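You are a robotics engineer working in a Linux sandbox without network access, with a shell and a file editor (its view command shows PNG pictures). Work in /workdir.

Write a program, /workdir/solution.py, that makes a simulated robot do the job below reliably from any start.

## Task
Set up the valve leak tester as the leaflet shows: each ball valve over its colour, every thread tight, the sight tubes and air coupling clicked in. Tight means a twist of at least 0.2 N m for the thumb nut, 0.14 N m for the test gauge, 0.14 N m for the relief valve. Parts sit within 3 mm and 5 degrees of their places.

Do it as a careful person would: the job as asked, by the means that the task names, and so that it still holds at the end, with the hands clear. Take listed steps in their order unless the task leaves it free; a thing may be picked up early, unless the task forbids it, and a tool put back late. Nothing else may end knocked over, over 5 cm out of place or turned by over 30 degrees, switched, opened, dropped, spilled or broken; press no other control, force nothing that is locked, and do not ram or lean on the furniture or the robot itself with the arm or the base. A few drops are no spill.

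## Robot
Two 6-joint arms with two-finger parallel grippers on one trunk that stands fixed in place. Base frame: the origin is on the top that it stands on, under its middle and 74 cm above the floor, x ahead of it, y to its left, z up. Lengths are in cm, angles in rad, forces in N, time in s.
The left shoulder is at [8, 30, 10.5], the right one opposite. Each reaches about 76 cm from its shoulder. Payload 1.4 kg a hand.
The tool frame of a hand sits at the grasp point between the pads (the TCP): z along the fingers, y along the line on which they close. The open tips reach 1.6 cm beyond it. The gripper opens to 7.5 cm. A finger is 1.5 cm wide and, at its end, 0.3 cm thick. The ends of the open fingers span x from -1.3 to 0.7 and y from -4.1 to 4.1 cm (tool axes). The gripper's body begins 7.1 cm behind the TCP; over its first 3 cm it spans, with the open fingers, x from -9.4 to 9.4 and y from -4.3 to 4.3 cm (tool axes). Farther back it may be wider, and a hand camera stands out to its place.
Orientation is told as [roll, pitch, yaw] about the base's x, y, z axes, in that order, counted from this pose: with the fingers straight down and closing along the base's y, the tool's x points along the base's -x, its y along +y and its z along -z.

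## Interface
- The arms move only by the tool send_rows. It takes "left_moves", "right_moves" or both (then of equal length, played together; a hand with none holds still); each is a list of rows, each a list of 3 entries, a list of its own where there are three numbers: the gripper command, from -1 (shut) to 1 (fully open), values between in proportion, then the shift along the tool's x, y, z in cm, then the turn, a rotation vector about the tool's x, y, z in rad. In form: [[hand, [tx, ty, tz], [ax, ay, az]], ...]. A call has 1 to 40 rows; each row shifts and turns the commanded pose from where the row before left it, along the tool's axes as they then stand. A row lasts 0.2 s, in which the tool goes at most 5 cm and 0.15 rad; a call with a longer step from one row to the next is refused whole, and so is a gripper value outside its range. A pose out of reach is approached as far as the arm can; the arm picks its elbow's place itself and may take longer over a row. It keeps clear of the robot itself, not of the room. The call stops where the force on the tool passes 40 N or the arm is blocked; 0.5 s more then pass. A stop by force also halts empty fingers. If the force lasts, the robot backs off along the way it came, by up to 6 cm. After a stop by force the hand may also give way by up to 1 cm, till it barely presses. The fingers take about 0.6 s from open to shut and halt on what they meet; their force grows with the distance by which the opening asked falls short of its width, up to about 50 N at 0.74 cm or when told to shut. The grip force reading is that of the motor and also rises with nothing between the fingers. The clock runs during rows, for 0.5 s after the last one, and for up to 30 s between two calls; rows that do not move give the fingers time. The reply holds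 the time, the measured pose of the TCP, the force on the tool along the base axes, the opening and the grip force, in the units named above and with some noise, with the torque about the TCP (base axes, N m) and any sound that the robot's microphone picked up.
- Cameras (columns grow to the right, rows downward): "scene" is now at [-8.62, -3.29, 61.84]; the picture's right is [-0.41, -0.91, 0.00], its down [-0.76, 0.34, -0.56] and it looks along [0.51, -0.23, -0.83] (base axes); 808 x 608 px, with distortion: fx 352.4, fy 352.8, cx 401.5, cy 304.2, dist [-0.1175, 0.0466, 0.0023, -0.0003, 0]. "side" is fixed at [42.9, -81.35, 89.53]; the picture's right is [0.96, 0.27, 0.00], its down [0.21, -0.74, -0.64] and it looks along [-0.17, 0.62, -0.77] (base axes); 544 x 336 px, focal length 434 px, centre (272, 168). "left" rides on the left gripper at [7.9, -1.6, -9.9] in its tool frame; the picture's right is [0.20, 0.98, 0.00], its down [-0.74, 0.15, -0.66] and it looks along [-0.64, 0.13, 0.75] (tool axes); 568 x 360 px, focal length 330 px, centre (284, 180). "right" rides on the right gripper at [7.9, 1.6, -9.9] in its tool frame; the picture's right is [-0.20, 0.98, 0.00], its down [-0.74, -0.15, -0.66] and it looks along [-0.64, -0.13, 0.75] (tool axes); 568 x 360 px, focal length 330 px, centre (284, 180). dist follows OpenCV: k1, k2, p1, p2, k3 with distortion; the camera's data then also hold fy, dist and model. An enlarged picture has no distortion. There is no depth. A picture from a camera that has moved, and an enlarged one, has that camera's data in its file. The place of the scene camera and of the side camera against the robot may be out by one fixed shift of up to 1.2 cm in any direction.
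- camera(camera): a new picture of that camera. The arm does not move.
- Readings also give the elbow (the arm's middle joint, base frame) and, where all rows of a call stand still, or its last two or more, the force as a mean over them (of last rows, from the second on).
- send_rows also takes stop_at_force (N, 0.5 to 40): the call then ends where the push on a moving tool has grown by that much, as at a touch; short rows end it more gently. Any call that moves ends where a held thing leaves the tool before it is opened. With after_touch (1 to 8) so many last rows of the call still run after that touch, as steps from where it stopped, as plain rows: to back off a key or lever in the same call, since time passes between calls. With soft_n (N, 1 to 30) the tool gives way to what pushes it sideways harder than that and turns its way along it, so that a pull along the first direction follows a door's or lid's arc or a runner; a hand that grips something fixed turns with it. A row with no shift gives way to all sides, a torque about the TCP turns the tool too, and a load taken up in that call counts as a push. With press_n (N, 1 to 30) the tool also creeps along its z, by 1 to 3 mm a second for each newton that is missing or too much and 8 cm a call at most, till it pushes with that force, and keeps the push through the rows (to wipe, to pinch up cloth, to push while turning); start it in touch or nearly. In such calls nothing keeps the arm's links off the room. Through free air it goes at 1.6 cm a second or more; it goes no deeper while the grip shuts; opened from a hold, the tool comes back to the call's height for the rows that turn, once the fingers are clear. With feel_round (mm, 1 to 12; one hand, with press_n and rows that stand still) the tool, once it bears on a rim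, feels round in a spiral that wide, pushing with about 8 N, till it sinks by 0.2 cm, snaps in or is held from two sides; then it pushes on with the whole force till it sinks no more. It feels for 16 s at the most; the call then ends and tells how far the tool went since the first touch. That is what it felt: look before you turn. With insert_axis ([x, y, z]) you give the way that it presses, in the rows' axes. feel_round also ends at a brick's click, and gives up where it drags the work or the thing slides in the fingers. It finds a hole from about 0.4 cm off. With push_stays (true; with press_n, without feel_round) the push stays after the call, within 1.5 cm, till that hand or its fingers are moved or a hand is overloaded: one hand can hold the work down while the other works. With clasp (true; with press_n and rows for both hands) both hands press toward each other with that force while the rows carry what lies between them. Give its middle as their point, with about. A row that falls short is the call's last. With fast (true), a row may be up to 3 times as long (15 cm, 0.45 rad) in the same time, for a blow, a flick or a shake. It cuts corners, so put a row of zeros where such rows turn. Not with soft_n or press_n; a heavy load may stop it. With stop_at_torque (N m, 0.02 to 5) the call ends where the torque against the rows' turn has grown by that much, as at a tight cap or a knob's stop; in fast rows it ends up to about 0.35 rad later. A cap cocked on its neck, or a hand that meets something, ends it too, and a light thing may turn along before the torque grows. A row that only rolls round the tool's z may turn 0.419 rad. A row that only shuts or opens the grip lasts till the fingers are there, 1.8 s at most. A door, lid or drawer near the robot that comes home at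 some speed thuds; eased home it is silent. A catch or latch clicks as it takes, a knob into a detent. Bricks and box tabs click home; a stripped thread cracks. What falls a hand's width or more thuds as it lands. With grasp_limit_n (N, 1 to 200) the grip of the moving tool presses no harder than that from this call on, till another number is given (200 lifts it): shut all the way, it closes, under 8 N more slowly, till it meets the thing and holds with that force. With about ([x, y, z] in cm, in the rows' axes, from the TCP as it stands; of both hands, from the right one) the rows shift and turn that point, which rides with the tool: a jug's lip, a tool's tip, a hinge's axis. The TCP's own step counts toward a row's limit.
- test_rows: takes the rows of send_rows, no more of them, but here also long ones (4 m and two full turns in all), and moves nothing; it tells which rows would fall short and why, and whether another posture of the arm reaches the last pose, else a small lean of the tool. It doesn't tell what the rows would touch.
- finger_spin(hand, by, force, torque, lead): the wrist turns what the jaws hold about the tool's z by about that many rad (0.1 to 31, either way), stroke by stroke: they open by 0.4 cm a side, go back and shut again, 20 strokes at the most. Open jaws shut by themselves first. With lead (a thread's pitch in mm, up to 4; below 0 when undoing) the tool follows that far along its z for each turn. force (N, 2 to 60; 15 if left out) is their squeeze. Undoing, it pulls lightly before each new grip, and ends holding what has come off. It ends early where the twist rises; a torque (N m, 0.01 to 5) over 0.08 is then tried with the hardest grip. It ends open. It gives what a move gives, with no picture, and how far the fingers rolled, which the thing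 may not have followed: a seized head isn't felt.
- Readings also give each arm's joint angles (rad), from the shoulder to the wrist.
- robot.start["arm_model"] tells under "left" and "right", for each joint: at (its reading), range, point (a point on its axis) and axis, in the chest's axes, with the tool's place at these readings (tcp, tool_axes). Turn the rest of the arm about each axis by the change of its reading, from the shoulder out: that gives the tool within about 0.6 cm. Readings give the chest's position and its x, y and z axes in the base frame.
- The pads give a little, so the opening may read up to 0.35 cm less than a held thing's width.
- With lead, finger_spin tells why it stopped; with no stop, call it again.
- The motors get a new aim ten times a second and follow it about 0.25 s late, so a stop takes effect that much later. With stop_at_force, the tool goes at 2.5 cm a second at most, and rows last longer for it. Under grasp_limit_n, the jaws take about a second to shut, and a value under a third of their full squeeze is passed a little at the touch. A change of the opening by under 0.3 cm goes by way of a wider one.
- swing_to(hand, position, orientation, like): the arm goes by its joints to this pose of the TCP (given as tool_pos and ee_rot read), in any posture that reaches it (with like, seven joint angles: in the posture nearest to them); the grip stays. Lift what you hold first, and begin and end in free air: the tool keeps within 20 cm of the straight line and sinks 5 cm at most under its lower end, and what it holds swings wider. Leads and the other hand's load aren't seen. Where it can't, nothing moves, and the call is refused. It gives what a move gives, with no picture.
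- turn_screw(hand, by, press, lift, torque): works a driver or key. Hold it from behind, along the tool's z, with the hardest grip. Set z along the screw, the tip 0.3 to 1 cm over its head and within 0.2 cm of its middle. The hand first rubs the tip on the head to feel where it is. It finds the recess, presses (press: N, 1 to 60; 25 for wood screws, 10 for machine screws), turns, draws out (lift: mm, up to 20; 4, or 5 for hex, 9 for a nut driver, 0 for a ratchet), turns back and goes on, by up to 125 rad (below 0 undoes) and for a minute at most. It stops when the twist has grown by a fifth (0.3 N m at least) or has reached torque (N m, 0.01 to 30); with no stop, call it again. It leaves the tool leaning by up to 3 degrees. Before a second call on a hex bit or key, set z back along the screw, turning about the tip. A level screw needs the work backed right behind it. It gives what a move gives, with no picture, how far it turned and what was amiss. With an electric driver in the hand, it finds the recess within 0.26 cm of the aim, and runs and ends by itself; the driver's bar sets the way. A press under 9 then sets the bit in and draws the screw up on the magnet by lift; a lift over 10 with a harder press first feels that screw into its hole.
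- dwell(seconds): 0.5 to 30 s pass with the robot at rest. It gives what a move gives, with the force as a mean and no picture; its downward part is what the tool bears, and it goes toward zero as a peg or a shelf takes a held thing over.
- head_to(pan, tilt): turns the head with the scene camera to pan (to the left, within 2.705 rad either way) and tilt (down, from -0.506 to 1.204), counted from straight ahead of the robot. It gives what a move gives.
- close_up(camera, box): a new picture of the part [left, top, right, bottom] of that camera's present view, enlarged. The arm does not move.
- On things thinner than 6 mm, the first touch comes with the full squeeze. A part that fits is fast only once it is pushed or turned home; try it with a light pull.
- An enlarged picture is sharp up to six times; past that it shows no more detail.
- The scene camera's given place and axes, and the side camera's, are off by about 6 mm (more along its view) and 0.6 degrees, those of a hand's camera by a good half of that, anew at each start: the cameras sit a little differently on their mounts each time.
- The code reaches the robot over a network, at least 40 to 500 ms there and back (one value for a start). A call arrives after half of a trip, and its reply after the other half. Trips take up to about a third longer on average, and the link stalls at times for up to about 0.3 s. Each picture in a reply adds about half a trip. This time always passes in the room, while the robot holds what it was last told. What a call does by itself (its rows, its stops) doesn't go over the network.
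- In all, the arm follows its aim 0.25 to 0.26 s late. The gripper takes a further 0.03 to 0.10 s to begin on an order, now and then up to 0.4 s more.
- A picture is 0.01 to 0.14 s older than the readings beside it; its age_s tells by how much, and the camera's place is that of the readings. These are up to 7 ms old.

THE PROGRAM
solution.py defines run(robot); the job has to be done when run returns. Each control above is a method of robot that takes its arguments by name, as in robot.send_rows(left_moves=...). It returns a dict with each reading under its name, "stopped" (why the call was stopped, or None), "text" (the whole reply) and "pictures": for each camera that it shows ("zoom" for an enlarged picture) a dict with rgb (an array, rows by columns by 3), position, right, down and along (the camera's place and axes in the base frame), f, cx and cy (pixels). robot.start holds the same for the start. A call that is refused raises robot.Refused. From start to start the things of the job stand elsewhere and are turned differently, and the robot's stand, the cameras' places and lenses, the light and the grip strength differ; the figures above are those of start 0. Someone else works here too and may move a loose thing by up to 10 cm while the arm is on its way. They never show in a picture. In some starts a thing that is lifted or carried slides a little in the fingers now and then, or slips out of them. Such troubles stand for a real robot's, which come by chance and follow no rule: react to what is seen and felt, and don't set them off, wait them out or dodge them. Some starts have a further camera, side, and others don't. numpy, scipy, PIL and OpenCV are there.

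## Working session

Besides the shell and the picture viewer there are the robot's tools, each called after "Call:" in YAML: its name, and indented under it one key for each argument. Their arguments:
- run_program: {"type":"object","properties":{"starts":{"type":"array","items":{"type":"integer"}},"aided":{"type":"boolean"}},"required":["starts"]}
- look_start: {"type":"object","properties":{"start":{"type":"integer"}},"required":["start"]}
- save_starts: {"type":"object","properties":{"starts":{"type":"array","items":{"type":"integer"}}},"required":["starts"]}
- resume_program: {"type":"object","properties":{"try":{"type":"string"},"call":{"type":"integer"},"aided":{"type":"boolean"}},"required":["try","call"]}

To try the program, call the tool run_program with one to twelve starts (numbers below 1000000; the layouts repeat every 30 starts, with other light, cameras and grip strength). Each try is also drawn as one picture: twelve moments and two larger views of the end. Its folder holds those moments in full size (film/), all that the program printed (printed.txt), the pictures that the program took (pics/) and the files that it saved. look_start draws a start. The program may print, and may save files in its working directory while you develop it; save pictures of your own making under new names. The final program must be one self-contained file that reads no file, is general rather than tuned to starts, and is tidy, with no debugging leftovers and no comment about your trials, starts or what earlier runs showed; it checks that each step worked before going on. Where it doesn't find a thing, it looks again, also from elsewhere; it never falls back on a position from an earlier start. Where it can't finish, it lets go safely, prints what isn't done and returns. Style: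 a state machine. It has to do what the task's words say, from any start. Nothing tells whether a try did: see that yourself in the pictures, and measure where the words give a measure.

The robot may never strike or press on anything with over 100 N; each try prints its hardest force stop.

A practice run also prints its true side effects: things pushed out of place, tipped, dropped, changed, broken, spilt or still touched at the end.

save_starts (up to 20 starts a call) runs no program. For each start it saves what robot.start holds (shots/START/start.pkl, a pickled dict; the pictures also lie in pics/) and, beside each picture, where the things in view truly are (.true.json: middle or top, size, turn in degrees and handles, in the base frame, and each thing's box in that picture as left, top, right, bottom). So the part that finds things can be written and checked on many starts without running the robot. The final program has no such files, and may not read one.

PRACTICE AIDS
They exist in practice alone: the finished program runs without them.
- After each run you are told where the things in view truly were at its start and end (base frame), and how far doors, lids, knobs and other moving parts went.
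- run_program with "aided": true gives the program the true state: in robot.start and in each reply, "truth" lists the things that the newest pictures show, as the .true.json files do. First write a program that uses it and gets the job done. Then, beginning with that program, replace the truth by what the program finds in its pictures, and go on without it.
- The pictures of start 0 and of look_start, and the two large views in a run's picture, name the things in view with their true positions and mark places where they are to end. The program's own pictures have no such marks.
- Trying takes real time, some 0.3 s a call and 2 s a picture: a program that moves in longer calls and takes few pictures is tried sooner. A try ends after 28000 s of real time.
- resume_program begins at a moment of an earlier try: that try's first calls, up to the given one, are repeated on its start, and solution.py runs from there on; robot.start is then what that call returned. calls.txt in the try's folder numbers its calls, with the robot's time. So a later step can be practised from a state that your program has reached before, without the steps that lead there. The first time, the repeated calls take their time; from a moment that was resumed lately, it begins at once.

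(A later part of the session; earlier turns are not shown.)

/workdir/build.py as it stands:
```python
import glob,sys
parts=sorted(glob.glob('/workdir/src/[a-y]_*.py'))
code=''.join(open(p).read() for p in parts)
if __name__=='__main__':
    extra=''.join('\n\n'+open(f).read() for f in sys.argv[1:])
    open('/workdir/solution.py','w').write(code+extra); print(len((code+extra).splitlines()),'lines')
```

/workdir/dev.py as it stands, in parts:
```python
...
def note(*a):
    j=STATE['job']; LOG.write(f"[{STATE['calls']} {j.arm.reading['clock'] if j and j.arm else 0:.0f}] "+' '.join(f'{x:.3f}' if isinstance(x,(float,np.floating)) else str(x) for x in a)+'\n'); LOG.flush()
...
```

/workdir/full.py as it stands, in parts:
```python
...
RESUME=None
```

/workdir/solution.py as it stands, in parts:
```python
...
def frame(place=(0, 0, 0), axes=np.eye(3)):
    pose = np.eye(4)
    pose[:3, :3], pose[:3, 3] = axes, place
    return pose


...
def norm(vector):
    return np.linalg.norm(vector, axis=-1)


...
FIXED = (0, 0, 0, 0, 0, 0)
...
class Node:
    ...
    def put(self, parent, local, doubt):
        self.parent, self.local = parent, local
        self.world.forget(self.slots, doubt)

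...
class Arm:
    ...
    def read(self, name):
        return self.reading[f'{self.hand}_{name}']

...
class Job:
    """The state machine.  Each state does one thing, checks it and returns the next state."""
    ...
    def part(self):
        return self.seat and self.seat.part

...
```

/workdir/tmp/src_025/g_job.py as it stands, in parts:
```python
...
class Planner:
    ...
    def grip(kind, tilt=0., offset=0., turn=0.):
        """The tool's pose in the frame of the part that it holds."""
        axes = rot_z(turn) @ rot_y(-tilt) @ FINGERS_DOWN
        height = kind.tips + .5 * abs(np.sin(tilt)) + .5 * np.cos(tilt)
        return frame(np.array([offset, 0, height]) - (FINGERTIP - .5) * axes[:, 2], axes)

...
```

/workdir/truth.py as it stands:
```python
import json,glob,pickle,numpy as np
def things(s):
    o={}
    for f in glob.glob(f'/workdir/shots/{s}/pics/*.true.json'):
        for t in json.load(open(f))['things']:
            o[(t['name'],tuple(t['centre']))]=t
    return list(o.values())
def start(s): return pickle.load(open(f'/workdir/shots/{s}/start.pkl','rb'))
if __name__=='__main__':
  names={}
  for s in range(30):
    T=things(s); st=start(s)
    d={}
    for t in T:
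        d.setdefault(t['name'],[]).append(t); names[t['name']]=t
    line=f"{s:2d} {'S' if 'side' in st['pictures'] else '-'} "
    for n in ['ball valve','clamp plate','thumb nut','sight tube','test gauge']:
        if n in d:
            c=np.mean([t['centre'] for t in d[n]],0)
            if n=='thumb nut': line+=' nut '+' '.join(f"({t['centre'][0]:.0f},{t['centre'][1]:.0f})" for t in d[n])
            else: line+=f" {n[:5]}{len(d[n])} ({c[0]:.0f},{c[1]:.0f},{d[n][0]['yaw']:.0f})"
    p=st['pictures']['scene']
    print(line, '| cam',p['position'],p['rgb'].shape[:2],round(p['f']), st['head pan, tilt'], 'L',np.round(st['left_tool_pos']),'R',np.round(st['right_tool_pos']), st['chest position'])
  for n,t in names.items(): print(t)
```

```bash
cd /workdir; cat exp_drop.py; cat seg.sh lg.sh off.py; ls runs | tail -30; grep -h -B3 -A3 -i "left the\|slip\|no longer" runs/024_start15/log.txt runs/024_start16/log.txt | cut -c1-260 | head -40
```

```text
# experiment: let parts fall on their way, then picture them
@guarded
def run(robot):
    job=STATE['job']=Job(robot); b,arm,P=job.bench,job.arm,job.planner
    for f in (job.survey,job.calibrate,job.find_the_rest,job.read_colours): f()
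    job.steps=job.steps[4:]; seats={s.label:s for st,s in job.steps if s}
    rng=np.random.default_rng(int(abs(b.manifold.place()[0])*1000))
    names={'valve':'ball valve','plate':'clamp plate','nut':'thumb nut','gauge':'test gauge','relief valve':'relief valve','tube':'sight tube','coupling':'air coupling'}
    for i,label in enumerate(['ball valve 1','thumb nut 1','gauge','ball valve 3','relief valve','sight tube 2','air coupling','ball valve 5','thumb nut 2','sight tube 5','clamp plate']):
      try:
        job.steps=[(job.place,seats[label])]; note('=====',label)
        st=job.place
        for _ in range(4):
            if st==job.carry or st==job.look_for: break
            st=st()
        if st!=job.carry: continue
        part,kind=job.part,job.part.kind
        cost,stance=P.best_stance(part,job.seat_pose(),inverse(part.local),b.obstacles(),kind.lead_in+.5); job.stance=inverse(job.seat_pose())@stance
        go=arm.go; arm.go=lambda: None; P.travel(arm.leaned(job.tool_over_seat(kind.lead_in+1.2)),speed=.6 if kind.weight else 1); del arm.go
        n=int(rng.integers(2,len(arm.rows)+1)); rows=arm.rows[:n+2][-40:] if n<38 else arm.rows[:40]
        for r in rows[-2:]: r[0]=2*(kind.width+1.5)/7.5-1
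        arm.rows=[]; arm.aim_known=False; arm.width=kind.width+1.5; arm.load=0
        arm.take(robot.send_rows(**{arm.hand+'_moves':rows})); 
        arm.take(robot.dwell(seconds=3.)); at=(arm.pose()@part.local)[:3,3]
        part.put(None,frame([*at[:2],-50]),FIXED); job.at=at
        job.rise(4)
        b.look('scene'); T={json.dumps(t) for t in STATE['truth']}
        pics=[]; 
        def truth_now(): return [t for t in STATE['truth'] if names[part.name] in t['name'] or part.name=='coupling' and 'coupl' in t['name']]
        known=[q.place()[:2] for q in b.parts if q is not part and q.name==part.name]+[x for nm,x in STATE.setdefault('lost',[]) if nm==part.name]
        def which():
            c=[t for t in truth_now() if all(norm(np.array(t['centre'][:2])-x)>1.9 for x in known)]
            return min(c,key=lambda t:norm(np.array(t['centre'][:2])-at[:2])) if c else None
        t=which()
        if t is None: b.look(); t=which()
        c=np.array(t['centre']) if t else at*[1,1,0]
        pts=c+np.mgrid[-1:2,-1:2,0:1].reshape(3,-1).T*2.
        views=[]
        for yaw in (1.2,-1.2):
            P.travel(P.vantage(pts,UP,yaw),7.5); v=b.look(); b.fit(v,b.manifold); t=which() or t
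            views.append((v.picture,pickle_job(job)))
            z=b.look_closer(v,c,9 if part.name!='plate' else 30); cv2.imwrite(f'd{i}_{yaw}.png',z.rgb[:,:,::-1])
        v=b.look('scene'); t=which() or t; z=b.look_closer(v,c,30); views+=[(v.picture,pickle_job(job)),(z.picture,pickle_job(job))]
        pickle.dump(dict(label=label,index=b.parts.index(part),at=at,truth=t,all=STATE['truth'],views=views),open(f'drop_{i}.pkl','wb'))
        print('DROP',label,np.round(at,1),t and (t['centre'],t['tilt']))
        if t: STATE['lost'].append((part.name,np.array(t['centre'][:2])))
        part.put(b.manifold,frame([0,0,-600]),FIXED)
      except Exception as e:
        import traceback; note(traceback.format_exc()); print('ERR',label,repr(e))
        try: arm.rows=[]; arm.aim_known=False; arm.load=0; arm.take(robot.dwell(seconds=.5)); arm.set_width(7.5); job.rise(4)
        except Exception: pass
        if job.part.parent is arm.tool: job.part.put(b.manifold,frame([0,0,-600]),FIXED)
def pickle_job(job):
    import io; f=io.BytesIO(); _P(f).dump(job); return f.getvalue()
#!/bin/bash
# seg.sh run start fromcall tocall
awk -v f=$3 -v t=$4 '{n=substr($1,2)+0; if ($1 ~ /^\[/) on=(n>=f && n<=t); if (on) print}' /workdir/runs/$1_start$2/log.txt | grep -v "   miss" | cut -c1-${5:-200} | sed -e "s/np.float64//g; s/send_rows//; s/ t [0-9.]* F/ F/; s/grasp_limit_n/lim/; s/  */ /g; s/\[ /[/g; s/^\[\([0-9]*\) [0-9]*\]/\1/"
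#!/bin/bash
# compact log view: lg.sh run [from]
cut -c1-260 /workdir/runs/$1*/log.txt | sed -e "s/np.float64//g; s/send_rows//; s/ t [0-9.]* F/ F/; s/grasp_limit_n/lim/" | awk -v f=${2:-0} '{n=substr($1,2)+0; if (n>=f || $1 !~ /^\[/) print}'
# offline helpers: import build code + dev, load checkpoints and pictures
import build, json, cv2, numpy as np, pickle, os, sys, glob
os.chdir('/workdir/tmp')
exec(build.code); exec(open('/workdir/dev.py').read())
def pic(path):
    d=json.load(open(path[:-4]+'.json')); d['rgb']=cv2.imread(path)[:,:,::-1].copy(); return d
def load_fail(path):
    u=pickle.Unpickler(open(path,'rb')); u.persistent_load=lambda k: None if k=='robot' else KINDS[k[6:]] if k[:4]=='kind' else globals()[k[6:]]
    job,picture,eye,mat,things=u.load(); return job,View(picture,mat,eye),things
def sd_rel(job,node,eye):
    o=[]
    for d in np.eye(3):
        s=np.zeros((1,len(job.world.step))); p=node.place()[None]; node.add_slopes(s,p,d[None]); eye.add_slopes(s,p,-d[None]); o.append(np.sqrt(s@job.world.covariance@s.T)[0,0])
    return np.array(o)
def load_ck(path):
    u=pickle.Unpickler(open(path,'rb')); u.persistent_load=lambda k: None if k=='robot' else KINDS[k[6:]] if k[:4]=='kind' else globals()[k[6:]]
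    return u.load()[0]
import io
def loads_job(b):
    u=pickle.Unpickler(io.BytesIO(b)); u.persistent_load=lambda k: None if k=='robot' else KINDS[k[6:]] if k[:4]=='kind' else globals()[k[6:]]
    return u.load()
023_start0
023_start1
023_start2
023_start3
023_start4
023_start9
024_start10
024_start11
024_start12
024_start13
024_start14
024_start15
024_start16
024_start19
024_start5
024_start6
024_start7
024_start8
025_start0
025_start1
025_start12
025_start17
025_start19
025_start2
025_start20
025_start25
025_start3
025_start4
025_start6
025_start9
[601 1220] fit 143 relief valve 1 0.780 rate [ 0.78  1.   76.  ] moved [ 0.04 -0.01 -0.03] 0.1s
[601 1220] fit 143 manifold 11 0.000 rate [0. 1. 0.] moved [0. 0. 0.] 0.0s
[601 1220] STATE carry relief valve
[602 1220]   send_rows 18  t 1224.600 F [-2.4, -0.8, -2.4] M [0.0, -0.06, 0.01] o 0.000 28.700 stopped in row 16 (left hand): the held thing left the tool; the commanded pose is now the measured one
[602 1225]    miss [-0.34 -0.1   1.24] deg [ 0.1  0.6 -0.4] lag [  3   5  13 -12   5   3] at [21.5 33.   9.4]
[602 1225] SETBACK Setback('the arm was stopped on its way') ['carry:1664', 'travel:1376', 'go:1032']
[602 1225] STATE recover relief valve
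--
[142 219] fit 57 plate 1 0.880 rate [  0.88   1.   147.  ] moved [-0.   -0.04 -0.03] 0.1s
[142 219] fit 57 manifold 7 0.800 rate [  0.8   1.  109. ] moved [-0.15  0.08  0.12] 0.1s
[142 219] STATE carry clamp plate
[143 219]   send_rows 24  t 222.600 F [-5.0, -2.2, -1.8] M [-0.02, 0.01, 0.01] o 0.000 40.600 stopped in row 13 (left hand): the held thing left the tool; the commanded pose is now the measured one
[143 223]    miss [11.1   5.42  2.04] deg [-0.2 -0.7 -1. ] lag [  6   6  10 -11   7   8] at [37.3 39.4 11.1]
[143 223] SETBACK Setback('the arm was stopped on its way') ['carry:1664', 'travel:1376', 'go:1032']
[143 223] STATE recover clamp plate
```

```bash
cd /workdir; python3 - <<'E'
import truth, json, numpy as np
sig={n:np.round(np.r_[truth.start(n)['left_tool_pos'],truth.start(n)['right_tool_pos'],truth.start(n)['pictures']['scene']['position'],np.array(truth.start(n)['pictures']['scene']['rgb'][::40,::40].mean((0,1)))/10],2).tolist() for n in range(30)}
S=np.array(list(sig.values())); D=np.linalg.norm(S[:,None]-S,axis=2)+np.eye(30)*99; print(D.min())
open('sig.py','w').write('SIG='+json.dumps(S.tolist())+'\n')
E
cat > drop.py <<'E'
# experiment: open the fingers in mid-carry, so that the recovery has to run
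def start_no(robot):
    s=robot.start; x=np.r_[s['left_tool_pos'],s['right_tool_pos'],s['pictures']['scene']['position'],s['pictures']['scene']['rgb'][::40,::40].mean((0,1))/10]
    return int(norm(np.array(SIG)-x).argmin())
_carry=Job.carry
def carry(self):
    todo=STATE.setdefault('drops',list(DROPS.get(start_no(self.robot),())) if not RESUME else [])
    if self.seat.label in todo:
        todo.remove(self.seat.label); real=self.robot.send_rows; arm=self.arm; rng=np.random.default_rng(STATE['calls']); key=arm.hand+'_moves'
        def once(**a):
            del self.robot.send_rows
            rows=a[key]; n=int(rng.integers(3,len(rows)+1)); rows=[list(r) for r in rows[:n]]
            for r in rows[-2:]: r[0]=2*(self.grip.width+1.5)/7.5-1
            real(**{key:rows}); note('FORCED DROP',self.seat.label,n,len(a[key])); r=dict(real(**{key:[[-1,[0,0,0],[0,0,0]]]})); r['stopped']='dropped'; return r
        self.robot.send_rows=once
    return _carry(self)
carry.__name__='carry'; Job.carry=carry
_jrun=Job.run
def jrun(self):
    while True:
        _jrun(self)
        if not self.steps or not self.seat or self.seat.name=='plate': break
        seat=self.seat; note('SKIP',seat.label); print('SKIP',seat.label)
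        if seat.part and seat.part.parent is not self.bench.manifold: seat.part.put(self.bench.manifold,frame([0,0,-600]),FIXED)
        self.steps=[s for s in self.steps if s[1] is not seat]; self.setbacks=self.catches=0
Job.run=jrun
DROPS={6:('ball valve 2','thumb nut 1','sight tube 3'),12:('ball valve 5','gauge','sight tube 6'),19:('ball valve 3','air coupling','thumb nut 2'),9:('ball valve 6','relief valve','sight tube 1'),
 18:('clamp plate','air coupling'),21:('thumb nut 2','gauge','sight tube 5'),22:('ball valve 1','relief valve','air coupling'),26:('clamp plate','sight tube 2'),28:('ball valve 4','thumb nut 1','gauge'),11:('ball valve 4','relief valve','sight tube 4')}
E
python3 build.py dev.py full.py sig.py drop.py; python3 -c "
import ast;ast.parse(open('solution.py').read())"
```

```text
0.6292058486695742
2360 lines
```

Call:
run_program:
  starts: [15,16,6,12,19,9,18,21,22,26,28,11]
  aided: true

```text
start 15: the program ran to its end; ended at 1760 s after 848 calls; force stops 0; side effects: none; picture: runs/026_start15/film.png
truly, at the start (base frame, cm): ball valve middle [10.7, 64.4, 2.3], turned 174.0 degrees; ball valve middle [15.7, 68.5, 2.3], turned 174.0 degrees; ball valve middle [14.8, 59.4, 2.3], turned 174.0 degrees; ball valve middle [11.1, 69.0, 2.3], turned 174.0 degrees; ball valve middle [15.3, 63.9, 2.3], turned 174.0 degrees; ball valve middle [10.3, 59.8, 2.3], turned 174.0 degrees; clamp plate middle [32.2, 35.9, 1.8], turned -80.0 degrees; thumb nut middle [30.6, 61.4, 0.8], turned 165.0 degrees; thumb nut middle [25.2, 55.3, 0.8], turned -173.0 degrees; sight tube middle [15.5, 10.1, 3.8], turned 158.0 degrees; sight tube middle [13.8, 5.8, 3.8], turned 158.0 degrees; sight tube middle [12.1, 1.6, 3.8], turned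 158.0 degrees; sight tube middle [19.8, 8.4, 3.8], turned 158.0 degrees; sight tube middle [18.0, 4.1, 3.8], turned 158.0 degrees; sight tube middle [16.3, -0.1, 3.8], turned 158.0 degrees; test gauge middle [31.3, 11.7, 2.6], turned -75.0 degrees
truly, at the end (base frame, cm): ball valve middle [15.7, 28.6, 2.8], turned 54.0 degrees; ball valve middle [15.7, 25.0, 2.8], turned -170.0 degrees; ball valve middle [15.7, 35.8, 2.8], turned 172.0 degrees; ball valve middle [15.7, 32.2, 2.8], turned 34.0 degrees; ball valve middle [15.7, 43.0, 2.8], turned 174.0 degrees; ball valve middle [15.7, 39.4, 2.8], turned 156.0 degrees; clamp plate middle [15.8, 34.0, 3.7], turned -90.0 degrees; thumb nut middle [15.7, 20.2, 5.0], turned 55.0 degrees; sight tube middle [15.8, 43.0, 6.5], turned -104.0 degrees; sight tube middle [15.8, 35.8, 6.5], turned -67.0 degrees; sight tube middle [15.8, 28.6, 6.5], turned 178.0 degrees; sight tube middle [15.8, 39.4, 6.5], turned -59.0 degrees; sight tube middle [15.8, 32.2, 6.5], turned 177.0 degrees; sight tube middle [15.7, 25.0, 6.4], turned 153.0 degrees; test gauge middle [22.1, 41.8, 3.8], turned -3.0 degrees; relief valve middle [22.1, 33.0, 3.9], turned 123.0 degrees
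Setback: the arm was stopped on its way.
The leak tester is set up.

start 16: the program ran to its end; ended at 1485 s after 715 calls; force stops 0; side effects: none; picture: runs/026_start16/film.png
truly, at the start (base frame, cm): ball valve middle [13.5, 62.6, 2.3], turned 144.0 degrees; ball valve middle [19.9, 63.6, 2.3], turned 144.0 degrees; ball valve middle [14.5, 56.1, 2.3], turned 144.0 degrees; ball valve middle [16.2, 66.3, 2.3], turned 144.0 degrees; ball valve middle [17.2, 59.8, 2.3], turned 144.0 degrees; ball valve middle [10.8, 58.8, 2.3], turned 144.0 degrees; clamp plate middle [42.5, 42.2, 1.8], turned -92.0 degrees; thumb nut middle [28.2, 58.0, 0.8], turned -143.0 degrees; thumb nut middle [36.2, 55.9, 0.8], turned -166.0 degrees; sight tube middle [15.3, 14.6, 3.8], turned 172.0 degrees; sight tube middle [14.7, 10.0, 3.8], turned 172.0 degrees; sight tube middle [14.1, 5.4, 3.8], turned 172.0 degrees; sight tube middle [19.8, 13.9, 3.8], turned 172.0 degrees; sight tube middle [19.2, 9.4, 3.8], turned 172.0 degrees; sight tube middle [18.6, 4.8, 3.8], turned 172.0 degrees; test gauge middle [39.4, 7.4, 2.6], turned -53.0 degrees
truly, at the end (base frame, cm): ball valve middle [25.7, 28.6, 2.8], turned 64.0 degrees; ball valve middle [25.7, 25.0, 2.8], turned 83.0 degrees; ball valve middle [25.7, 35.8, 2.8], turned 78.0 degrees; ball valve middle [25.7, 32.2, 2.8], turned 77.0 degrees; ball valve middle [25.7, 43.0, 2.8], turned 128.0 degrees; ball valve middle [25.7, 39.4, 2.8], turned 89.0 degrees; clamp plate middle [25.8, 34.0, 3.7], turned -90.0 degrees; thumb nut middle [25.7, 47.8, 5.0], turned 161.0 degrees; thumb nut middle [25.7, 20.2, 5.0], turned 32.0 degrees; sight tube middle [25.8, 39.4, 6.4], turned 165.0 degrees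; sight tube middle [25.8, 32.2, 6.4], turned -155.0 degrees; sight tube middle [25.8, 25.0, 6.4], turned -161.0 degrees; sight tube middle [25.8, 43.0, 6.4], turned -117.0 degrees; sight tube middle [25.8, 35.8, 6.4], turned 150.0 degrees; sight tube middle [25.8, 28.6, 6.4], turned -169.0 degrees; test gauge middle [32.1, 41.8, 3.8], turned 4.0 degrees
Setback: the arm was stopped on its way.
Setback: something is in the way.
Setback: the arm was stopped on its way.
The leak tester is set up.

start 6: the program ran to its end; ended at 1993 s after 967 calls; force stops 0; side effects: none; picture: runs/026_start6/film.png
truly, at the start (base frame, cm): ball valve middle [10.1, -15.5, 2.3], turned -106.0 degrees; ball valve middle [7.0, -9.7, 2.3], turned -106.0 degrees; ball valve middle [15.9, -12.4, 2.3], turned -106.0 degrees; ball valve middle [5.7, -14.2, 2.3], turned -106.0 degrees; ball valve middle [11.5, -11.1, 2.3], turned -106.0 degrees; ball valve middle [14.6, -16.8, 2.3], turned -106.0 degrees; clamp plate middle [42.5, -3.4, 1.8], turned -31.0 degrees; thumb nut middle [17.6, 13.9, 0.8], turned -141.0 degrees; thumb nut middle [15.2, 4.9, 0.8], turned -156.0 degrees; sight tube middle [39.6, -31.0, 3.8], turned -169.0 degrees; sight tube middle [40.5, -35.5, 3.8], turned -169.0 degrees; sight tube middle [41.3, -40.0, 3.8], turned -169.0 degrees; sight tube middle [44.1, -30.1, 3.8], turned -169.0 degrees; sight tube middle [45.0, -34.6, 3.8], turned -169.0 degrees; sight tube middle [45.8, -39.1, 3.8], turned -169.0 degrees; test gauge middle [61.4, -24.3, 2.6], turned -39.0 degrees
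truly, at the end (base frame, cm): ball valve middle [33.3, -18.1, 2.8], turned -134.0 degrees; ball valve middle [35.8, -20.7, 2.8], turned -118.0 degrees; ball valve middle [28.2, -13.1, 2.8], turned -131.0 degrees; ball valve middle [30.8, -15.6, 2.8], turned -109.0 degrees; ball valve middle [23.1, -8.0, 2.8], turned -127.0 degrees; ball valve middle [25.7, -10.5, 2.8], turned -89.0 degrees; clamp plate middle [29.5, -14.3, 3.7], turned -45.0 degrees; thumb nut middle [39.2, -24.1, 5.0], turned 23.0 degrees; thumb nut middle [19.7, -4.6, 5.1], turned 30.0 degrees; sight tube middle [23.2, -8.0, 6.5], turned -114.0 degrees; sight tube middle [44.2, -26.6, 1.2], turned -85.0 degrees; sight tube middle [33.4, -18.2, 6.5], turned -159.0 degrees; sight tube middle [25.7, -10.5, 6.5], turned -173.0 degrees; sight tube middle [30.8, -15.6, 6.5], turned -132.0 degrees; sight tube middle [35.9, -20.7, 6.4], turned -160.0 degrees; test gauge middle [28.5, -4.3, 3.8], turned 5.0 degrees
Setback: the arm was stopped on its way.
Setback: the fingers missed the valve.
Setback: the arm was stopped on its way.
Setback: the arm was stopped on its way.
Setback: it is not clear how the tube lies.
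Setback: it is not clear how the tube lies.
Setback: it is not clear how the tube lies.
Setback: it is not clear how the tube lies.
Setback: it is not clear how the tube lies.
Setback: it is not clear how the tube lies.
Not done: place sight tube 3
Not done: place sight tube 4
Not done: place sight tube 5
Not done: place sight tube 6
Not done: park 
Not done: inspect 
SKIP sight tube 3
The leak tester is set up.

start 12: the program ran to its end; ended at 1800 s after 871 calls; force stops 0; side effects: none; picture: runs/026_start12/film.png
truly, at the start (base frame, cm): ball valve middle [17.2, 60.3, 2.3], turned 164.0 degrees; ball valve middle [22.9, 63.5, 2.3], turned 164.0 degrees; ball valve middle [20.4, 54.6, 2.3], turned 164.0 degrees; ball valve middle [18.5, 64.8, 2.3], turned 164.0 degrees; ball valve middle [21.7, 59.1, 2.3], turned 164.0 degrees; ball valve middle [16.0, 55.9, 2.3], turned 164.0 degrees; clamp plate middle [43.5, 35.8, 1.8], turned -80.0 degrees; thumb nut middle [30.9, 56.2, 0.8], turned -169.0 degrees; thumb nut middle [40.1, 59.9, 0.8], turned 159.0 degrees; sight tube middle [22.1, 9.8, 3.8], turned -171.0 degrees; sight tube middle [22.8, 5.3, 3.8], turned -171.0 degrees; sight tube middle [23.6, 0.8, 3.8], turned -171.0 degrees; sight tube middle [26.6, 10.6, 3.8], turned -171.0 degrees; sight tube middle [27.4, 6.1, 3.8], turned -171.0 degrees; sight tube middle [28.1, 1.5, 3.8], turned -171.0 degrees; test gauge middle [42.5, 7.4, 2.6], turned -59.0 degrees
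truly, at the end (base frame, cm): ball valve middle [25.7, 28.6, 2.8], turned -55.0 degrees; ball valve middle [25.7, 39.4, 2.8], turned 126.0 degrees; ball valve middle [25.7, 35.8, 2.8], turned 121.0 degrees; ball valve middle [25.7, 32.2, 2.8], turned 90.0 degrees; ball valve middle [25.7, 43.0, 2.8], turned 137.0 degrees; ball valve middle [25.7, 25.0, 2.8], turned 79.0 degrees; clamp plate middle [25.7, 34.0, 3.7], turned -90.0 degrees; thumb nut middle [25.7, 47.8, 5.1], turned 84.0 degrees; thumb nut middle [25.7, 20.2, 5.0], turned 59.0 degrees; sight tube middle [25.7, 39.4, 6.5], turned -150.0 degrees; sight tube middle [25.7, 32.2, 6.5], turned -156.0 degrees; sight tube middle [25.7, 25.0, 6.4], turned -73.0 degrees; sight tube middle [25.7, 43.0, 6.5], turned -112.0 degrees; sight tube middle [25.7, 35.8, 6.5], turned -154.0 degrees; sight tube middle [25.7, 28.6, 6.5], turned -162.0 degrees; test gauge middle [32.1, 41.8, 3.8], turned 69.0 degrees
Setback: the arm was stopped on its way.
Setback: the fingers missed the valve.
Setback: the fingers missed the valve.
Setback: the fingers missed the valve.
Setback: the arm was stopped on its way.
Setback: the arm was stopped on its way.
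The leak tester is set up.

start 19: the program ran to its end; ended at 4894 s after 2490 calls; force stops 1, the hardest at 40 N; side effects: none; picture: runs/026_start19/film.png
truly, at the start (base frame, cm): ball valve middle [4.8, 52.3, 2.3], turned 166.0 degrees; ball valve middle [10.4, 55.6, 2.3], turned 166.0 degrees; ball valve middle [8.1, 46.7, 2.3], turned 166.0 degrees; ball valve middle [5.9, 56.8, 2.3], turned 166.0 degrees; ball valve middle [9.2, 51.2, 2.3], turned 166.0 degrees; ball valve middle [3.6, 47.8, 2.3], turned 166.0 degrees; clamp plate middle [34.5, 37.0, 1.8], turned -88.0 degrees; thumb nut middle [28.1, 61.2, 0.8], turned 165.0 degrees; thumb nut middle [34.8, 56.1, 0.8], turned 150.0 degrees; sight tube middle [11.0, 8.9, 3.8], turned -165.0 degrees; sight tube middle [12.2, 4.5, 3.8], turned -165.0 degrees; sight tube middle [13.4, 0.0, 3.8], turned -165.0 degrees; sight tube middle [15.4, 10.1, 3.8], turned -165.0 degrees; sight tube middle [16.6, 5.7, 3.8], turned -165.0 degrees; sight tube middle [17.8, 1.2, 3.8], turned -165.0 degrees; test gauge middle [28.0, 9.5, 2.6], turned -121.0 degrees
truly, at the end (base frame, cm): ball valve middle [15.7, 28.6, 2.8], turned 48.0 degrees; ball valve middle [15.7, 39.4, 2.8], turned -178.0 degrees; ball valve middle [11.4, 38.1, 1.2], turned -120.0 degrees; ball valve middle [15.7, 32.2, 2.8], turned -173.0 degrees; ball valve middle [15.7, 43.0, 2.8], turned 168.0 degrees; ball valve middle [15.7, 25.0, 2.8], turned 70.0 degrees; clamp plate middle [15.7, 34.0, 4.2], turned -90.0 degrees; thumb nut middle [15.7, 47.8, 4.9], turned 3.0 degrees; thumb nut middle [15.7, 20.3, 6.3], turned -12.0 degrees; sight tube middle [15.7, 39.6, 6.7], turned -3.0 degrees; sight tube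 middle [19.5, 67.8, 3.2], turned 19.0 degrees; sight tube middle [25.3, 57.0, 1.2], turned -142.0 degrees; sight tube middle [15.7, 43.1, 6.5], turned -33.0 degrees; sight tube middle [19.6, 62.9, 1.2], turned -89.0 degrees; sight tube middle [19.9, 56.3, 1.2], turned 5.0 degrees; test gauge middle [22.1, 41.8, 3.8], turned -6.0 degrees
Not done: park 
Not done: inspect 
SKIP thumb nut 2
Setback: the arm was stopped on its way.
Setback: it is not clear how the coupling lies.
Setback: it is not clear how the coupling lies.
Setback: it is not clear how the coupling lies.
Setback: it is not clear how the coupling lies.
Setback: it is not clear how the coupling lies.
Setback: it is not clear how the coupling lies.
Setback: it is not clear how the coupling lies.
Setback: it is not clear how the coupling lies.
Setback: it is not clear how the coupling lies.
Setback: it is not clear how the coupling lies.
Not done: place air coupling
Not done: place sight tube 1
Not done: place sight tube 2
Not done: place sight tube 3
Not done: place sight tube 4
Not done: place sight tube 5
Not done: place sight tube 6
Not done: park 
Not done: inspect 
SKIP air coupling
Setback: the tube does not go in.
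Setback: the tube does not go in.
Setback: the tube does not go in.
Setback: the tube does not go in.
Setback: the tube does not go in.
Setback: the tube does not go in.
Setback: the tube does not go in.
Setback: the tube does not go in.
Setback: the tube does not go in.
Not done: place sight tube 3
Not done: place sight tube 4
Not done: place sight tube 5
Not done: place sight tube 6
Not done: park 
Not done: inspect 
SKIP sight tube 3
Setback: the tube does not go in.
Setback: the tube does not go in.
Setback: the tube does not go in.
Setback: it is not clear how the tube lies.
Setback: the tube does not go in.
Setback: the tube does not go in.
Setback: the tube does not go in.
Not done: place sight tube 4
Not done: place sight tube 5
Not done: place sight tube 6
Not done: park 
Not done: inspect 
SKIP sight tube 4
Setback: the tube does not go in.
Setback: the tube does not go in.
Setback: the tube does not go in.
Setback: it is not clear how the tube lies.
Setback: the tube does not go in.
Setback: the tube does not go in.
Setback: the tube does not go in.
Setback: the tube does not go in.
Not done: place sight tube 5
Not done: place sight tube 6
Not done: park 
Not done: inspect 
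SKIP sight tube 5
Setback: the tube does not go in.
Setback: the tube does not go in.
Setback: the tube does not go in.
Setback: the tube does not go in.
Setback: the tube does not go in.
Setback: the tube does not go in.
Setback: the tube does not go in.
Setback: the tube does not go in.
Setback: the tube does not go in.
Not done: place sight tube 6
Not done: park 
Not done: inspect 
SKIP sight tube 6
The leak tester is set up.

start 9: the program ran to its end; ended at 1548 s after 791 calls; force stops 0; side effects: none; picture: runs/026_start9/film.png
truly, at the start (base frame, cm): ball valve middle [23.7, 60.1, 2.3], turned -174.0 degrees; ball valve middle [27.8, 65.1, 2.3], turned -174.0 degrees; ball valve middle [28.7, 56.0, 2.3], turned -174.0 degrees; ball valve middle [23.2, 64.7, 2.3], turned -174.0 degrees; ball valve middle [28.3, 60.5, 2.3], turned -174.0 degrees; ball valve middle [24.1, 55.5, 2.3], turned -174.0 degrees; clamp plate middle [43.1, 31.4, 1.8], turned -80.0 degrees; thumb nut middle [45.8, 53.5, 0.8], turned 151.0 degrees; thumb nut middle [38.2, 58.9, 0.8], turned 164.0 degrees; sight tube middle [15.1, 9.6, 3.8], turned -167.0 degrees; sight tube middle [16.1, 5.1, 3.8], turned -167.0 degrees; sight tube middle [17.1, 0.6, 3.8], turned -167.0 degrees; sight tube middle [19.6, 10.6, 3.8], turned -167.0 degrees; sight tube middle [20.6, 6.1, 3.8], turned -167.0 degrees; sight tube middle [21.6, 1.6, 3.8], turned -167.0 degrees; test gauge middle [44.3, 5.6, 2.6], turned -90.0 degrees
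truly, at the end (base frame, cm): ball valve middle [25.7, 43.0, 2.8], turned 170.0 degrees; ball valve middle [25.7, 25.0, 2.8], turned 100.0 degrees; ball valve middle [25.7, 35.8, 2.8], turned 152.0 degrees; ball valve middle [25.7, 32.2, 2.8], turned 114.0 degrees; ball valve middle [25.7, 28.6, 2.8], turned 132.0 degrees; ball valve middle [25.7, 39.4, 2.8], turned 155.0 degrees; clamp plate middle [25.7, 34.0, 3.7], turned -90.0 degrees; thumb nut middle [25.7, 20.2, 5.0], turned -42.0 degrees; thumb nut middle [25.7, 47.8, 5.1], turned 36.0 degrees; sight tube middle [25.7, 39.4, 6.5], turned -6.0 degrees; sight tube middle [25.7, 32.2, 6.5], turned -136.0 degrees; sight tube middle [25.7, 25.0, 6.4], turned -139.0 degrees; sight tube middle [25.8, 43.0, 6.5], turned -70.0 degrees; sight tube middle [25.7, 35.8, 6.5], turned -15.0 degrees; sight tube middle [25.7, 28.6, 6.5], turned -147.0 degrees; test gauge middle [32.1, 41.8, 3.8], turned 20.0 degrees
Setback: the arm was stopped on its way.
Setback: something is in the way.
Setback: something is in the way.
Setback: something is in the way.
Setback: something is in the way.
Setback: something is in the way.
Setback: something is in the way.
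Setback: the arm was stopped on its way.
Setback: the arm was stopped on its way.
The leak tester is set up.

start 18: the program ran to its end; ended at 1416 s after 726 calls; force stops 0; side effects: none; picture: runs/026_start18/film.png
truly, at the start (base frame, cm): ball valve middle [16.5, 62.2, 2.3], turned 163.0 degrees; ball valve middle [22.3, 65.3, 2.3], turned 163.0 degrees; ball valve middle [19.6, 56.5, 2.3], turned 163.0 degrees; ball valve middle [17.9, 66.6, 2.3], turned 163.0 degrees; ball valve middle [21.0, 60.9, 2.3], turned 163.0 degrees; ball valve middle [15.2, 57.8, 2.3], turned 163.0 degrees; clamp plate middle [44.1, 36.7, 1.8], turned -92.0 degrees; thumb nut middle [44.4, 59.7, 0.8], turned 152.0 degrees; thumb nut middle [34.2, 56.2, 0.8], turned -163.0 degrees; sight tube middle [24.0, 12.7, 3.8], turned 171.0 degrees; sight tube middle [23.3, 8.2, 3.8], turned 171.0 degrees; sight tube middle [22.6, 3.7, 3.8], turned 171.0 degrees; sight tube middle [28.6, 12.0, 3.8], turned 171.0 degrees; sight tube middle [27.8, 7.5, 3.8], turned 171.0 degrees; sight tube middle [27.1, 2.9, 3.8], turned 171.0 degrees; test gauge middle [39.5, 6.2, 2.6], turned -92.0 degrees
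truly, at the end (base frame, cm): ball valve middle [25.7, 28.6, 2.8], turned 97.0 degrees; ball valve middle [25.7, 25.0, 2.8], turned 84.0 degrees; ball valve middle [25.7, 35.8, 2.8], turned 117.0 degrees; ball valve middle [25.7, 32.2, 2.8], turned 88.0 degrees; ball valve middle [25.7, 43.0, 2.8], turned 134.0 degrees; ball valve middle [25.7, 39.4, 2.8], turned 107.0 degrees; clamp plate middle [25.8, 34.0, 3.7], turned -90.0 degrees; thumb nut middle [25.7, 20.2, 5.0], turned -116.0 degrees; thumb nut middle [25.7, 47.8, 5.1], turned -18.0 degrees; sight tube middle [25.8, 43.0, 6.5], turned -129.0 degrees; sight tube middle [25.8, 35.8, 6.5], turned 159.0 degrees; sight tube middle [25.8, 28.6, 6.4], turned -164.0 degrees; sight tube middle [25.8, 39.4, 6.5], turned 166.0 degrees; sight tube middle [25.8, 32.2, 6.5], turned 164.0 degrees; sight tube middle [25.8, 25.0, 6.4], turned -179.0 degrees; test gauge middle [32.1, 41.8, 3.8], turned -21.0 degrees
Setback: the arm was stopped on its way.
Setback: the arm was stopped on its way.
The leak tester is set up.

start 21: the program ran to its end; ended at 1924 s after 907 calls; force stops 0; side effects: none; picture: runs/026_start21/film.png
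truly, at the start (base frame, cm): ball valve middle [11.1, 66.3, 2.3], turned 155.0 degrees; ball valve middle [17.2, 68.5, 2.3], turned 155.0 degrees; ball valve middle [13.3, 60.2, 2.3], turned 155.0 degrees; ball valve middle [13.1, 70.5, 2.3], turned 155.0 degrees; ball valve middle [15.2, 64.3, 2.3], turned 155.0 degrees; ball valve middle [9.1, 62.2, 2.3], turned 155.0 degrees; clamp plate middle [39.0, 38.8, 1.8], turned -82.0 degrees; thumb nut middle [23.4, 70.8, 0.8], turned -174.0 degrees; thumb nut middle [42.0, 57.8, 0.8], turned 149.0 degrees; sight tube middle [12.5, 17.2, 3.8], turned -149.0 degrees; sight tube middle [14.8, 13.3, 3.8], turned -149.0 degrees; sight tube middle [17.2, 9.3, 3.8], turned -149.0 degrees; sight tube middle [16.4, 19.6, 3.8], turned -149.0 degrees; sight tube middle [18.8, 15.6, 3.8], turned -149.0 degrees; sight tube middle [21.2, 11.7, 3.8], turned -149.0 degrees; test gauge middle [34.7, 9.2, 2.6], turned -82.0 degrees
truly, at the end (base frame, cm): ball valve middle [20.7, 33.6, 2.8], turned 107.0 degrees; ball valve middle [20.7, 30.0, 2.8], turned 111.0 degrees; ball valve middle [20.7, 40.8, 2.8], turned 124.0 degrees; ball valve middle [20.7, 37.2, 2.8], turned 110.0 degrees; ball valve middle [20.7, 48.0, 2.8], turned 139.0 degrees; ball valve middle [20.7, 44.4, 2.8], turned 105.0 degrees; clamp plate middle [20.8, 39.0, 3.7], turned -90.0 degrees; thumb nut middle [20.7, 52.8, 5.0], turned -159.0 degrees; thumb nut middle [20.7, 25.2, 5.0], turned -117.0 degrees; sight tube middle [20.8, 44.4, 6.4], turned -15.0 degrees; sight tube middle [20.8, 37.2, 6.4], turned -135.0 degrees; sight tube middle [17.2, 9.4, 3.8], turned -149.0 degrees; sight tube middle [20.8, 48.0, 6.4], turned -97.0 degrees; sight tube middle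 [20.8, 40.8, 6.4], turned -145.0 degrees; sight tube middle [18.3, 14.2, 2.8], turned -129.0 degrees; test gauge middle [27.1, 46.8, 3.8], turned -16.0 degrees
Setback: the arm was stopped on its way.
Setback: the arm was stopped on its way.
Setback: the tube does not go in.
Setback: the arm was stopped on its way.
Setback: the arm was stopped on its way.
Setback: it is not clear how the tube lies.
Setback: the arm was stopped on its way.
Setback: the arm was stopped on its way.
Setback: it found no way there; nothing moved.
Setback: it found no way there; nothing moved.
Setback: it found no way there; nothing moved.
Setback: it found no way there; nothing moved.
Setback: it found no way there; nothing moved.
Setback: it found no way there; nothing moved.
Setback: it found no way there; nothing moved.
Setback: it found no way there; nothing moved.
Setback: it found no way there; nothing moved.
Not done: place sight tube 5
Not done: place sight tube 6
Not done: park 
Not done: inspect 
SKIP sight tube 5
Setback: it found no way there; nothing moved.
Setback: it found no way there; nothing moved.
Setback: it found no way there; nothing moved.
Setback: it found no way there; nothing moved.
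Setback: it found no way there; nothing moved.
Setback: it found no way there; nothing moved.
Setback: it found no way there; nothing moved.
Setback: it found no way there; nothing moved.
Setback: it found no way there; nothing moved.
Setback: it found no way there; nothing moved.
Setback: it found no way there; nothing moved.
Setback: it found no way there; nothing moved.
Setback: it found no way there; nothing moved.
Setback: it found no way there; nothing moved.
Not done: place sight tube 6
Not done: park 
Not done: inspect 
SKIP sight tube 6
Setback: it found no way there; nothing moved.
Setback: it found no way there; nothing moved.
Setback: it found no way there; nothing moved.
Setback: it found no way there; nothing moved.
Setback: it found no way there; nothing moved.
Setback: it found no way there; nothing moved.
Setback: it found no way there; nothing moved.
Setback: it found no way there; nothing moved.
Setback: it found no way there; nothing moved.
Setback: it found no way there; nothing moved.
Setback: it found no way there; nothing moved.
Setback: it found no way there; nothing moved.
Setback: it found no way there; nothing moved.
Setback: it found no way there; nothing moved.
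Not done: park 
Not done: inspect

start 22: the program ran to its end; ended at 2046 s after 983 calls; force stops 0; side effects: none; picture: runs/026_start22/film.png
truly, at the start (base frame, cm): ball valve middle [18.5, 61.1, 2.3], turned -178.0 degrees; ball valve middle [22.9, 65.9, 2.3], turned -178.0 degrees; ball valve middle [23.3, 56.7, 2.3], turned -178.0 degrees; ball valve middle [18.3, 65.7, 2.3], turned -178.0 degrees; ball valve middle [23.1, 61.3, 2.3], turned -178.0 degrees; ball valve middle [18.7, 56.5, 2.3], turned -178.0 degrees; clamp plate middle [42.0, 37.3, 1.8], turned -103.0 degrees; thumb nut middle [43.7, 57.7, 0.8], turned 142.0 degrees; thumb nut middle [30.7, 58.6, 0.8], turned 172.0 degrees; sight tube middle [17.0, 13.8, 3.8], turned 157.0 degrees; sight tube middle [15.2, 9.5, 3.8], turned 157.0 degrees; sight tube middle [13.4, 5.3, 3.8], turned 157.0 degrees; sight tube middle [21.3, 12.0, 3.8], turned 157.0 degrees; sight tube middle [19.5, 7.7, 3.8], turned 157.0 degrees; sight tube middle [17.7, 3.5, 3.8], turned 157.0 degrees; test gauge middle [38.4, 10.4, 2.6], turned -59.0 degrees
truly, at the end (base frame, cm): ball valve middle [25.7, 28.6, 2.8], turned 102.0 degrees; ball valve middle [25.7, 25.0, 2.8], turned 105.0 degrees; ball valve middle [25.7, 35.8, 2.8], turned 142.0 degrees; ball valve middle [25.7, 32.2, 2.8], turned 119.0 degrees; ball valve middle [25.7, 43.0, 2.8], turned 80.0 degrees; ball valve middle [25.7, 39.4, 2.8], turned 153.0 degrees; clamp plate middle [25.8, 34.0, 3.7], turned -90.0 degrees; thumb nut middle [25.7, 20.2, 5.0], turned -105.0 degrees; thumb nut middle [25.7, 47.8, 5.0], turned 101.0 degrees; sight tube middle [25.8, 43.0, 6.4], turned -129.0 degrees; sight tube middle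 [25.8, 35.8, 6.4], turned 156.0 degrees; sight tube middle [25.8, 28.6, 6.4], turned -166.0 degrees; sight tube middle [25.8, 39.4, 6.4], turned 159.0 degrees; sight tube middle [25.8, 32.2, 6.4], turned 171.0 degrees; sight tube middle [25.8, 25.0, 6.4], turned -180.0 degrees; test gauge middle [32.1, 41.8, 3.8], turned -5.0 degrees
Setback: the arm was stopped on its way.
Setback: the nut does not go in.
Setback: the arm was stopped on its way.
Setback: the arm was stopped on its way.
Setback: it is not clear how the coupling lies.
Setback: it is not clear how the coupling lies.
Setback: it is not clear how the coupling lies.
Setback: it is not clear how the coupling lies.
Setback: it is not clear how the coupling lies.
Setback: it is not clear how the coupling lies.
Setback: it is not clear how the coupling lies.
Setback: it is not clear how the coupling lies.
Setback: it is not clear how the coupling lies.
Not done: place air coupling
Not done: place sight tube 1
Not done: place sight tube 2
Not done: place sight tube 3
Not done: place sight tube 4
Not done: place sight tube 5
Not done: place sight tube 6
Not done: park 
Not done: inspect 
SKIP air coupling
The leak tester is set up.

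start 26: the program ran to its end; ended at 462 s after 240 calls; force stops 0; side effects: tester plate is still touched; picture: runs/026_start26/film.png
truly, at the start (base frame, cm): ball valve middle [19.6, 69.8, 2.3], turned 156.0 degrees; ball valve middle [25.7, 72.0, 2.3], turned 156.0 degrees; ball valve middle [21.8, 63.7, 2.3], turned 156.0 degrees; ball valve middle [21.5, 73.9, 2.3], turned 156.0 degrees; ball valve middle [23.8, 67.8, 2.3], turned 156.0 degrees; ball valve middle [17.7, 65.6, 2.3], turned 156.0 degrees; clamp plate middle [40.2, 41.2, 1.8], turned -98.0 degrees; thumb nut middle [35.5, 66.1, 0.8], turned -167.0 degrees; thumb nut middle [37.3, 60.7, 0.8], turned 173.0 degrees; sight tube middle [17.2, 19.8, 3.8], turned 168.0 degrees; sight tube middle [16.2, 15.3, 3.8], turned 168.0 degrees; sight tube middle [15.3, 10.8, 3.8], turned 168.0 degrees; sight tube middle [21.7, 18.8, 3.8], turned 168.0 degrees; sight tube middle [20.7, 14.3, 3.8], turned 168.0 degrees; sight tube middle [19.7, 9.8, 3.8], turned 168.0 degrees; test gauge middle [29.9, 8.9, 2.6], turned -83.0 degrees
truly, at the end (base frame, cm): ball valve middle [20.7, 33.6, 2.8], turned 146.0 degrees; ball valve middle [20.7, 30.0, 2.8], turned 28.0 degrees; ball valve middle [20.7, 40.8, 2.8], turned 155.0 degrees; ball valve middle [20.7, 37.2, 2.8], turned 42.0 degrees; ball valve middle [20.7, 48.0, 2.8], turned 142.0 degrees; ball valve middle [20.7, 44.4, 2.8], turned 118.0 degrees; clamp plate middle [14.7, 39.2, 0.6], turned -91.0 degrees; thumb nut middle [35.5, 66.1, 0.8], turned -167.0 degrees; thumb nut middle [37.3, 60.7, 0.8], turned 173.0 degrees; sight tube middle [17.2, 19.8, 3.8], turned 168.0 degrees; sight tube middle [16.2, 15.3, 3.8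], turned 168.0 degrees; sight tube middle [15.3, 10.8, 3.8], turned 168.0 degrees; sight tube middle [21.7, 18.8, 3.8], turned 168.0 degrees; sight tube middle [20.7, 14.3, 3.8], turned 168.0 degrees; sight tube middle [19.7, 9.8, 3.8], turned 168.0 degrees; test gauge middle [29.9, 8.9, 2.6], turned -83.0 degrees
Setback: the arm was stopped on its way.
Setback: something is in the way.
Setback: it found no way there; nothing moved.
Setback: it found no way there; nothing moved.
Setback: it found no way there; nothing moved.
Setback: it found no way there; nothing moved.
Setback: it found no way there; nothing moved.
Setback: it found no way there; nothing moved.
Setback: it found no way there; nothing moved.
Setback: it found no way there; nothing moved.
Setback: it found no way there; nothing moved.
Setback: it found no way there; nothing moved.
Setback: it found no way there; nothing moved.
Setback: it found no way there; nothing moved.
Not done: place clamp plate
Not done: place thumb nut 1
Not done: run down thumb nut 1
Not done: place thumb nut 2
Not done: run down thumb nut 2
Not done: tighten thumb nut 2
Not done: tighten thumb nut 1
Not done: place gauge
Not done: run down gauge
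Not done: tighten gauge
Not done: place relief valve
Not done: run down relief valve
Not done: tighten relief valve
Not done: place air coupling
Not done: place sight tube 1
Not done: place sight tube 2
Not done: place sight tube 3
Not done: place sight tube 4
Not done: place sight tube 5
Not done: place sight tube 6
Not done: park 
Not done: inspect

start 28: the program ran to its end; ended at 1930 s after 923 calls; force stops 0; side effects: none; picture: runs/026_start28/film.png
truly, at the start (base frame, cm): ball valve middle [11.8, 63.4, 2.3], turned -171.0 degrees; ball valve middle [15.7, 68.7, 2.3], turned -171.0 degrees; ball valve middle [17.1, 59.6, 2.3], turned -171.0 degrees; ball valve middle [11.1, 67.9, 2.3], turned -171.0 degrees; ball valve middle [16.4, 64.1, 2.3], turned -171.0 degrees; ball valve middle [12.5, 58.9, 2.3], turned -171.0 degrees; clamp plate middle [38.8, 39.7, 1.8], turned -91.0 degrees; thumb nut middle [23.0, 65.7, 0.8], turned -158.0 degrees; thumb nut middle [32.2, 64.4, 0.8], turned -171.0 degrees; sight tube middle [18.4, 15.4, 3.8], turned -176.0 degrees; sight tube middle [18.7, 10.8, 3.8], turned -176.0 degrees; sight tube middle [19.0, 6.2, 3.8], turned -176.0 degrees; sight tube middle [22.9, 15.8, 3.8], turned -176.0 degrees; sight tube middle [23.3, 11.2, 3.8], turned -176.0 degrees; sight tube middle [23.6, 6.6, 3.8], turned -176.0 degrees; test gauge middle [33.2, 9.4, 2.6], turned -100.0 degrees
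truly, at the end (base frame, cm): ball valve middle [20.7, 33.7, 2.8], turned 123.0 degrees; ball valve middle [20.7, 30.0, 2.8], turned 122.0 degrees; ball valve middle [20.7, 40.8, 2.8], turned 156.0 degrees; ball valve middle [20.7, 37.2, 2.8], turned -111.0 degrees; ball valve middle [20.7, 48.0, 2.8], turned 168.0 degrees; ball valve middle [20.7, 44.4, 2.8], turned 145.0 degrees; clamp plate middle [20.8, 39.0, 3.7], turned -90.0 degrees; thumb nut middle [20.7, 52.8, 5.1], turned 179.0 degrees; thumb nut middle [20.7, 25.2, 5.0], turned 4.0 degrees; sight tube middle [20.8, 44.3, 6.5], turned 171.0 degrees; sight tube middle [20.8, 37.1, 6.5], turned -151.0 degrees; sight tube middle [20.7, 29.9, 6.4], turned -163.0 degrees; sight tube middle [20.8, 47.9, 6.5], turned -93.0 degrees; sight tube middle [20.8, 40.7, 6.5], turned 170.0 degrees; sight tube middle [20.7, 33.5, 6.5], turned -160.0 degrees; test gauge middle [27.1, 46.8, 3.8], turned -3.0 degrees
Setback: the arm was stopped on its way.
Setback: the arm was stopped on its way.
Setback: the arm was stopped on its way.
Setback: the arm was stopped on its way.
Setback: the tube is not seen to sit well.
The leak tester is set up.

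start 11: the program ran to its end; ended at 1796 s after 768 calls; force stops 0; side effects: none; picture: runs/026_start11/film.png
truly, at the start (base frame, cm): ball valve middle [12.2, -16.6, 2.3], turned -161.0 degrees; ball valve middle [15.0, -10.8, 2.3], turned -161.0 degrees; ball valve middle [18.0, -19.5, 2.3], turned -161.0 degrees; ball valve middle [10.6, -12.3, 2.3], turned -161.0 degrees; ball valve middle [16.5, -15.1, 2.3], turned -161.0 degrees; ball valve middle [13.7, -21.0, 2.3], turned -161.0 degrees; clamp plate middle [47.7, -7.2, 1.8], turned -43.0 degrees; thumb nut middle [9.1, 3.3, 0.8], turned -172.0 degrees; thumb nut middle [28.4, 11.6, 0.8], turned -147.0 degrees; sight tube middle [34.0, -39.8, 3.8], turned -101.0 degrees; sight tube middle [38.5, -40.7, 3.8], turned -101.0 degrees; sight tube middle [43.1, -41.6, 3.8], turned -101.0 degrees; sight tube middle [35.0, -35.3, 3.8], turned -101.0 degrees; sight tube middle [39.5, -36.2, 3.8], turned -101.0 degrees; sight tube middle [44.0, -37.1, 3.8], turned -101.0 degrees; test gauge middle [56.7, -33.1, 2.6], turned -17.0 degrees
truly, at the end (base frame, cm): ball valve middle [36.8, -21.7, 2.8], turned 145.0 degrees; ball valve middle [39.4, -24.2, 2.8], turned 131.0 degrees; ball valve middle [31.7, -16.6, 2.8], turned -147.0 degrees; ball valve middle [34.3, -19.1, 2.8], turned 170.0 degrees; ball valve middle [26.7, -11.5, 2.8], turned -174.0 degrees; ball valve middle [29.2, -14.0, 2.8], turned -140.0 degrees; clamp plate middle [33.0, -17.8, 3.7], turned -45.0 degrees; thumb nut middle [23.3, -8.1, 5.1], turned 40.0 degrees; thumb nut middle [42.8, -27.6, 5.0], turned -136.0 degrees; sight tube middle [31.8, -16.6, 6.5], turned -83.0 degrees; sight tube middle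 [36.9, -21.6, 6.5], turned -88.0 degrees; sight tube middle [39.4, -24.2, 6.4], turned -84.0 degrees; sight tube middle [26.7, -11.5, 6.5], turned -47.0 degrees; sight tube middle [29.2, -14.0, 6.5], turned -85.0 degrees; sight tube middle [34.3, -19.1, 6.5], turned -68.0 degrees; test gauge middle [32.0, -7.8, 3.8], turned 28.0 degrees
Setback: the arm was stopped on its way.
Setback: the arm was stopped on its way.
Setback: the arm was stopped on its way.
Setback: it is not clear how the tube lies.
The leak tester is set up.
```

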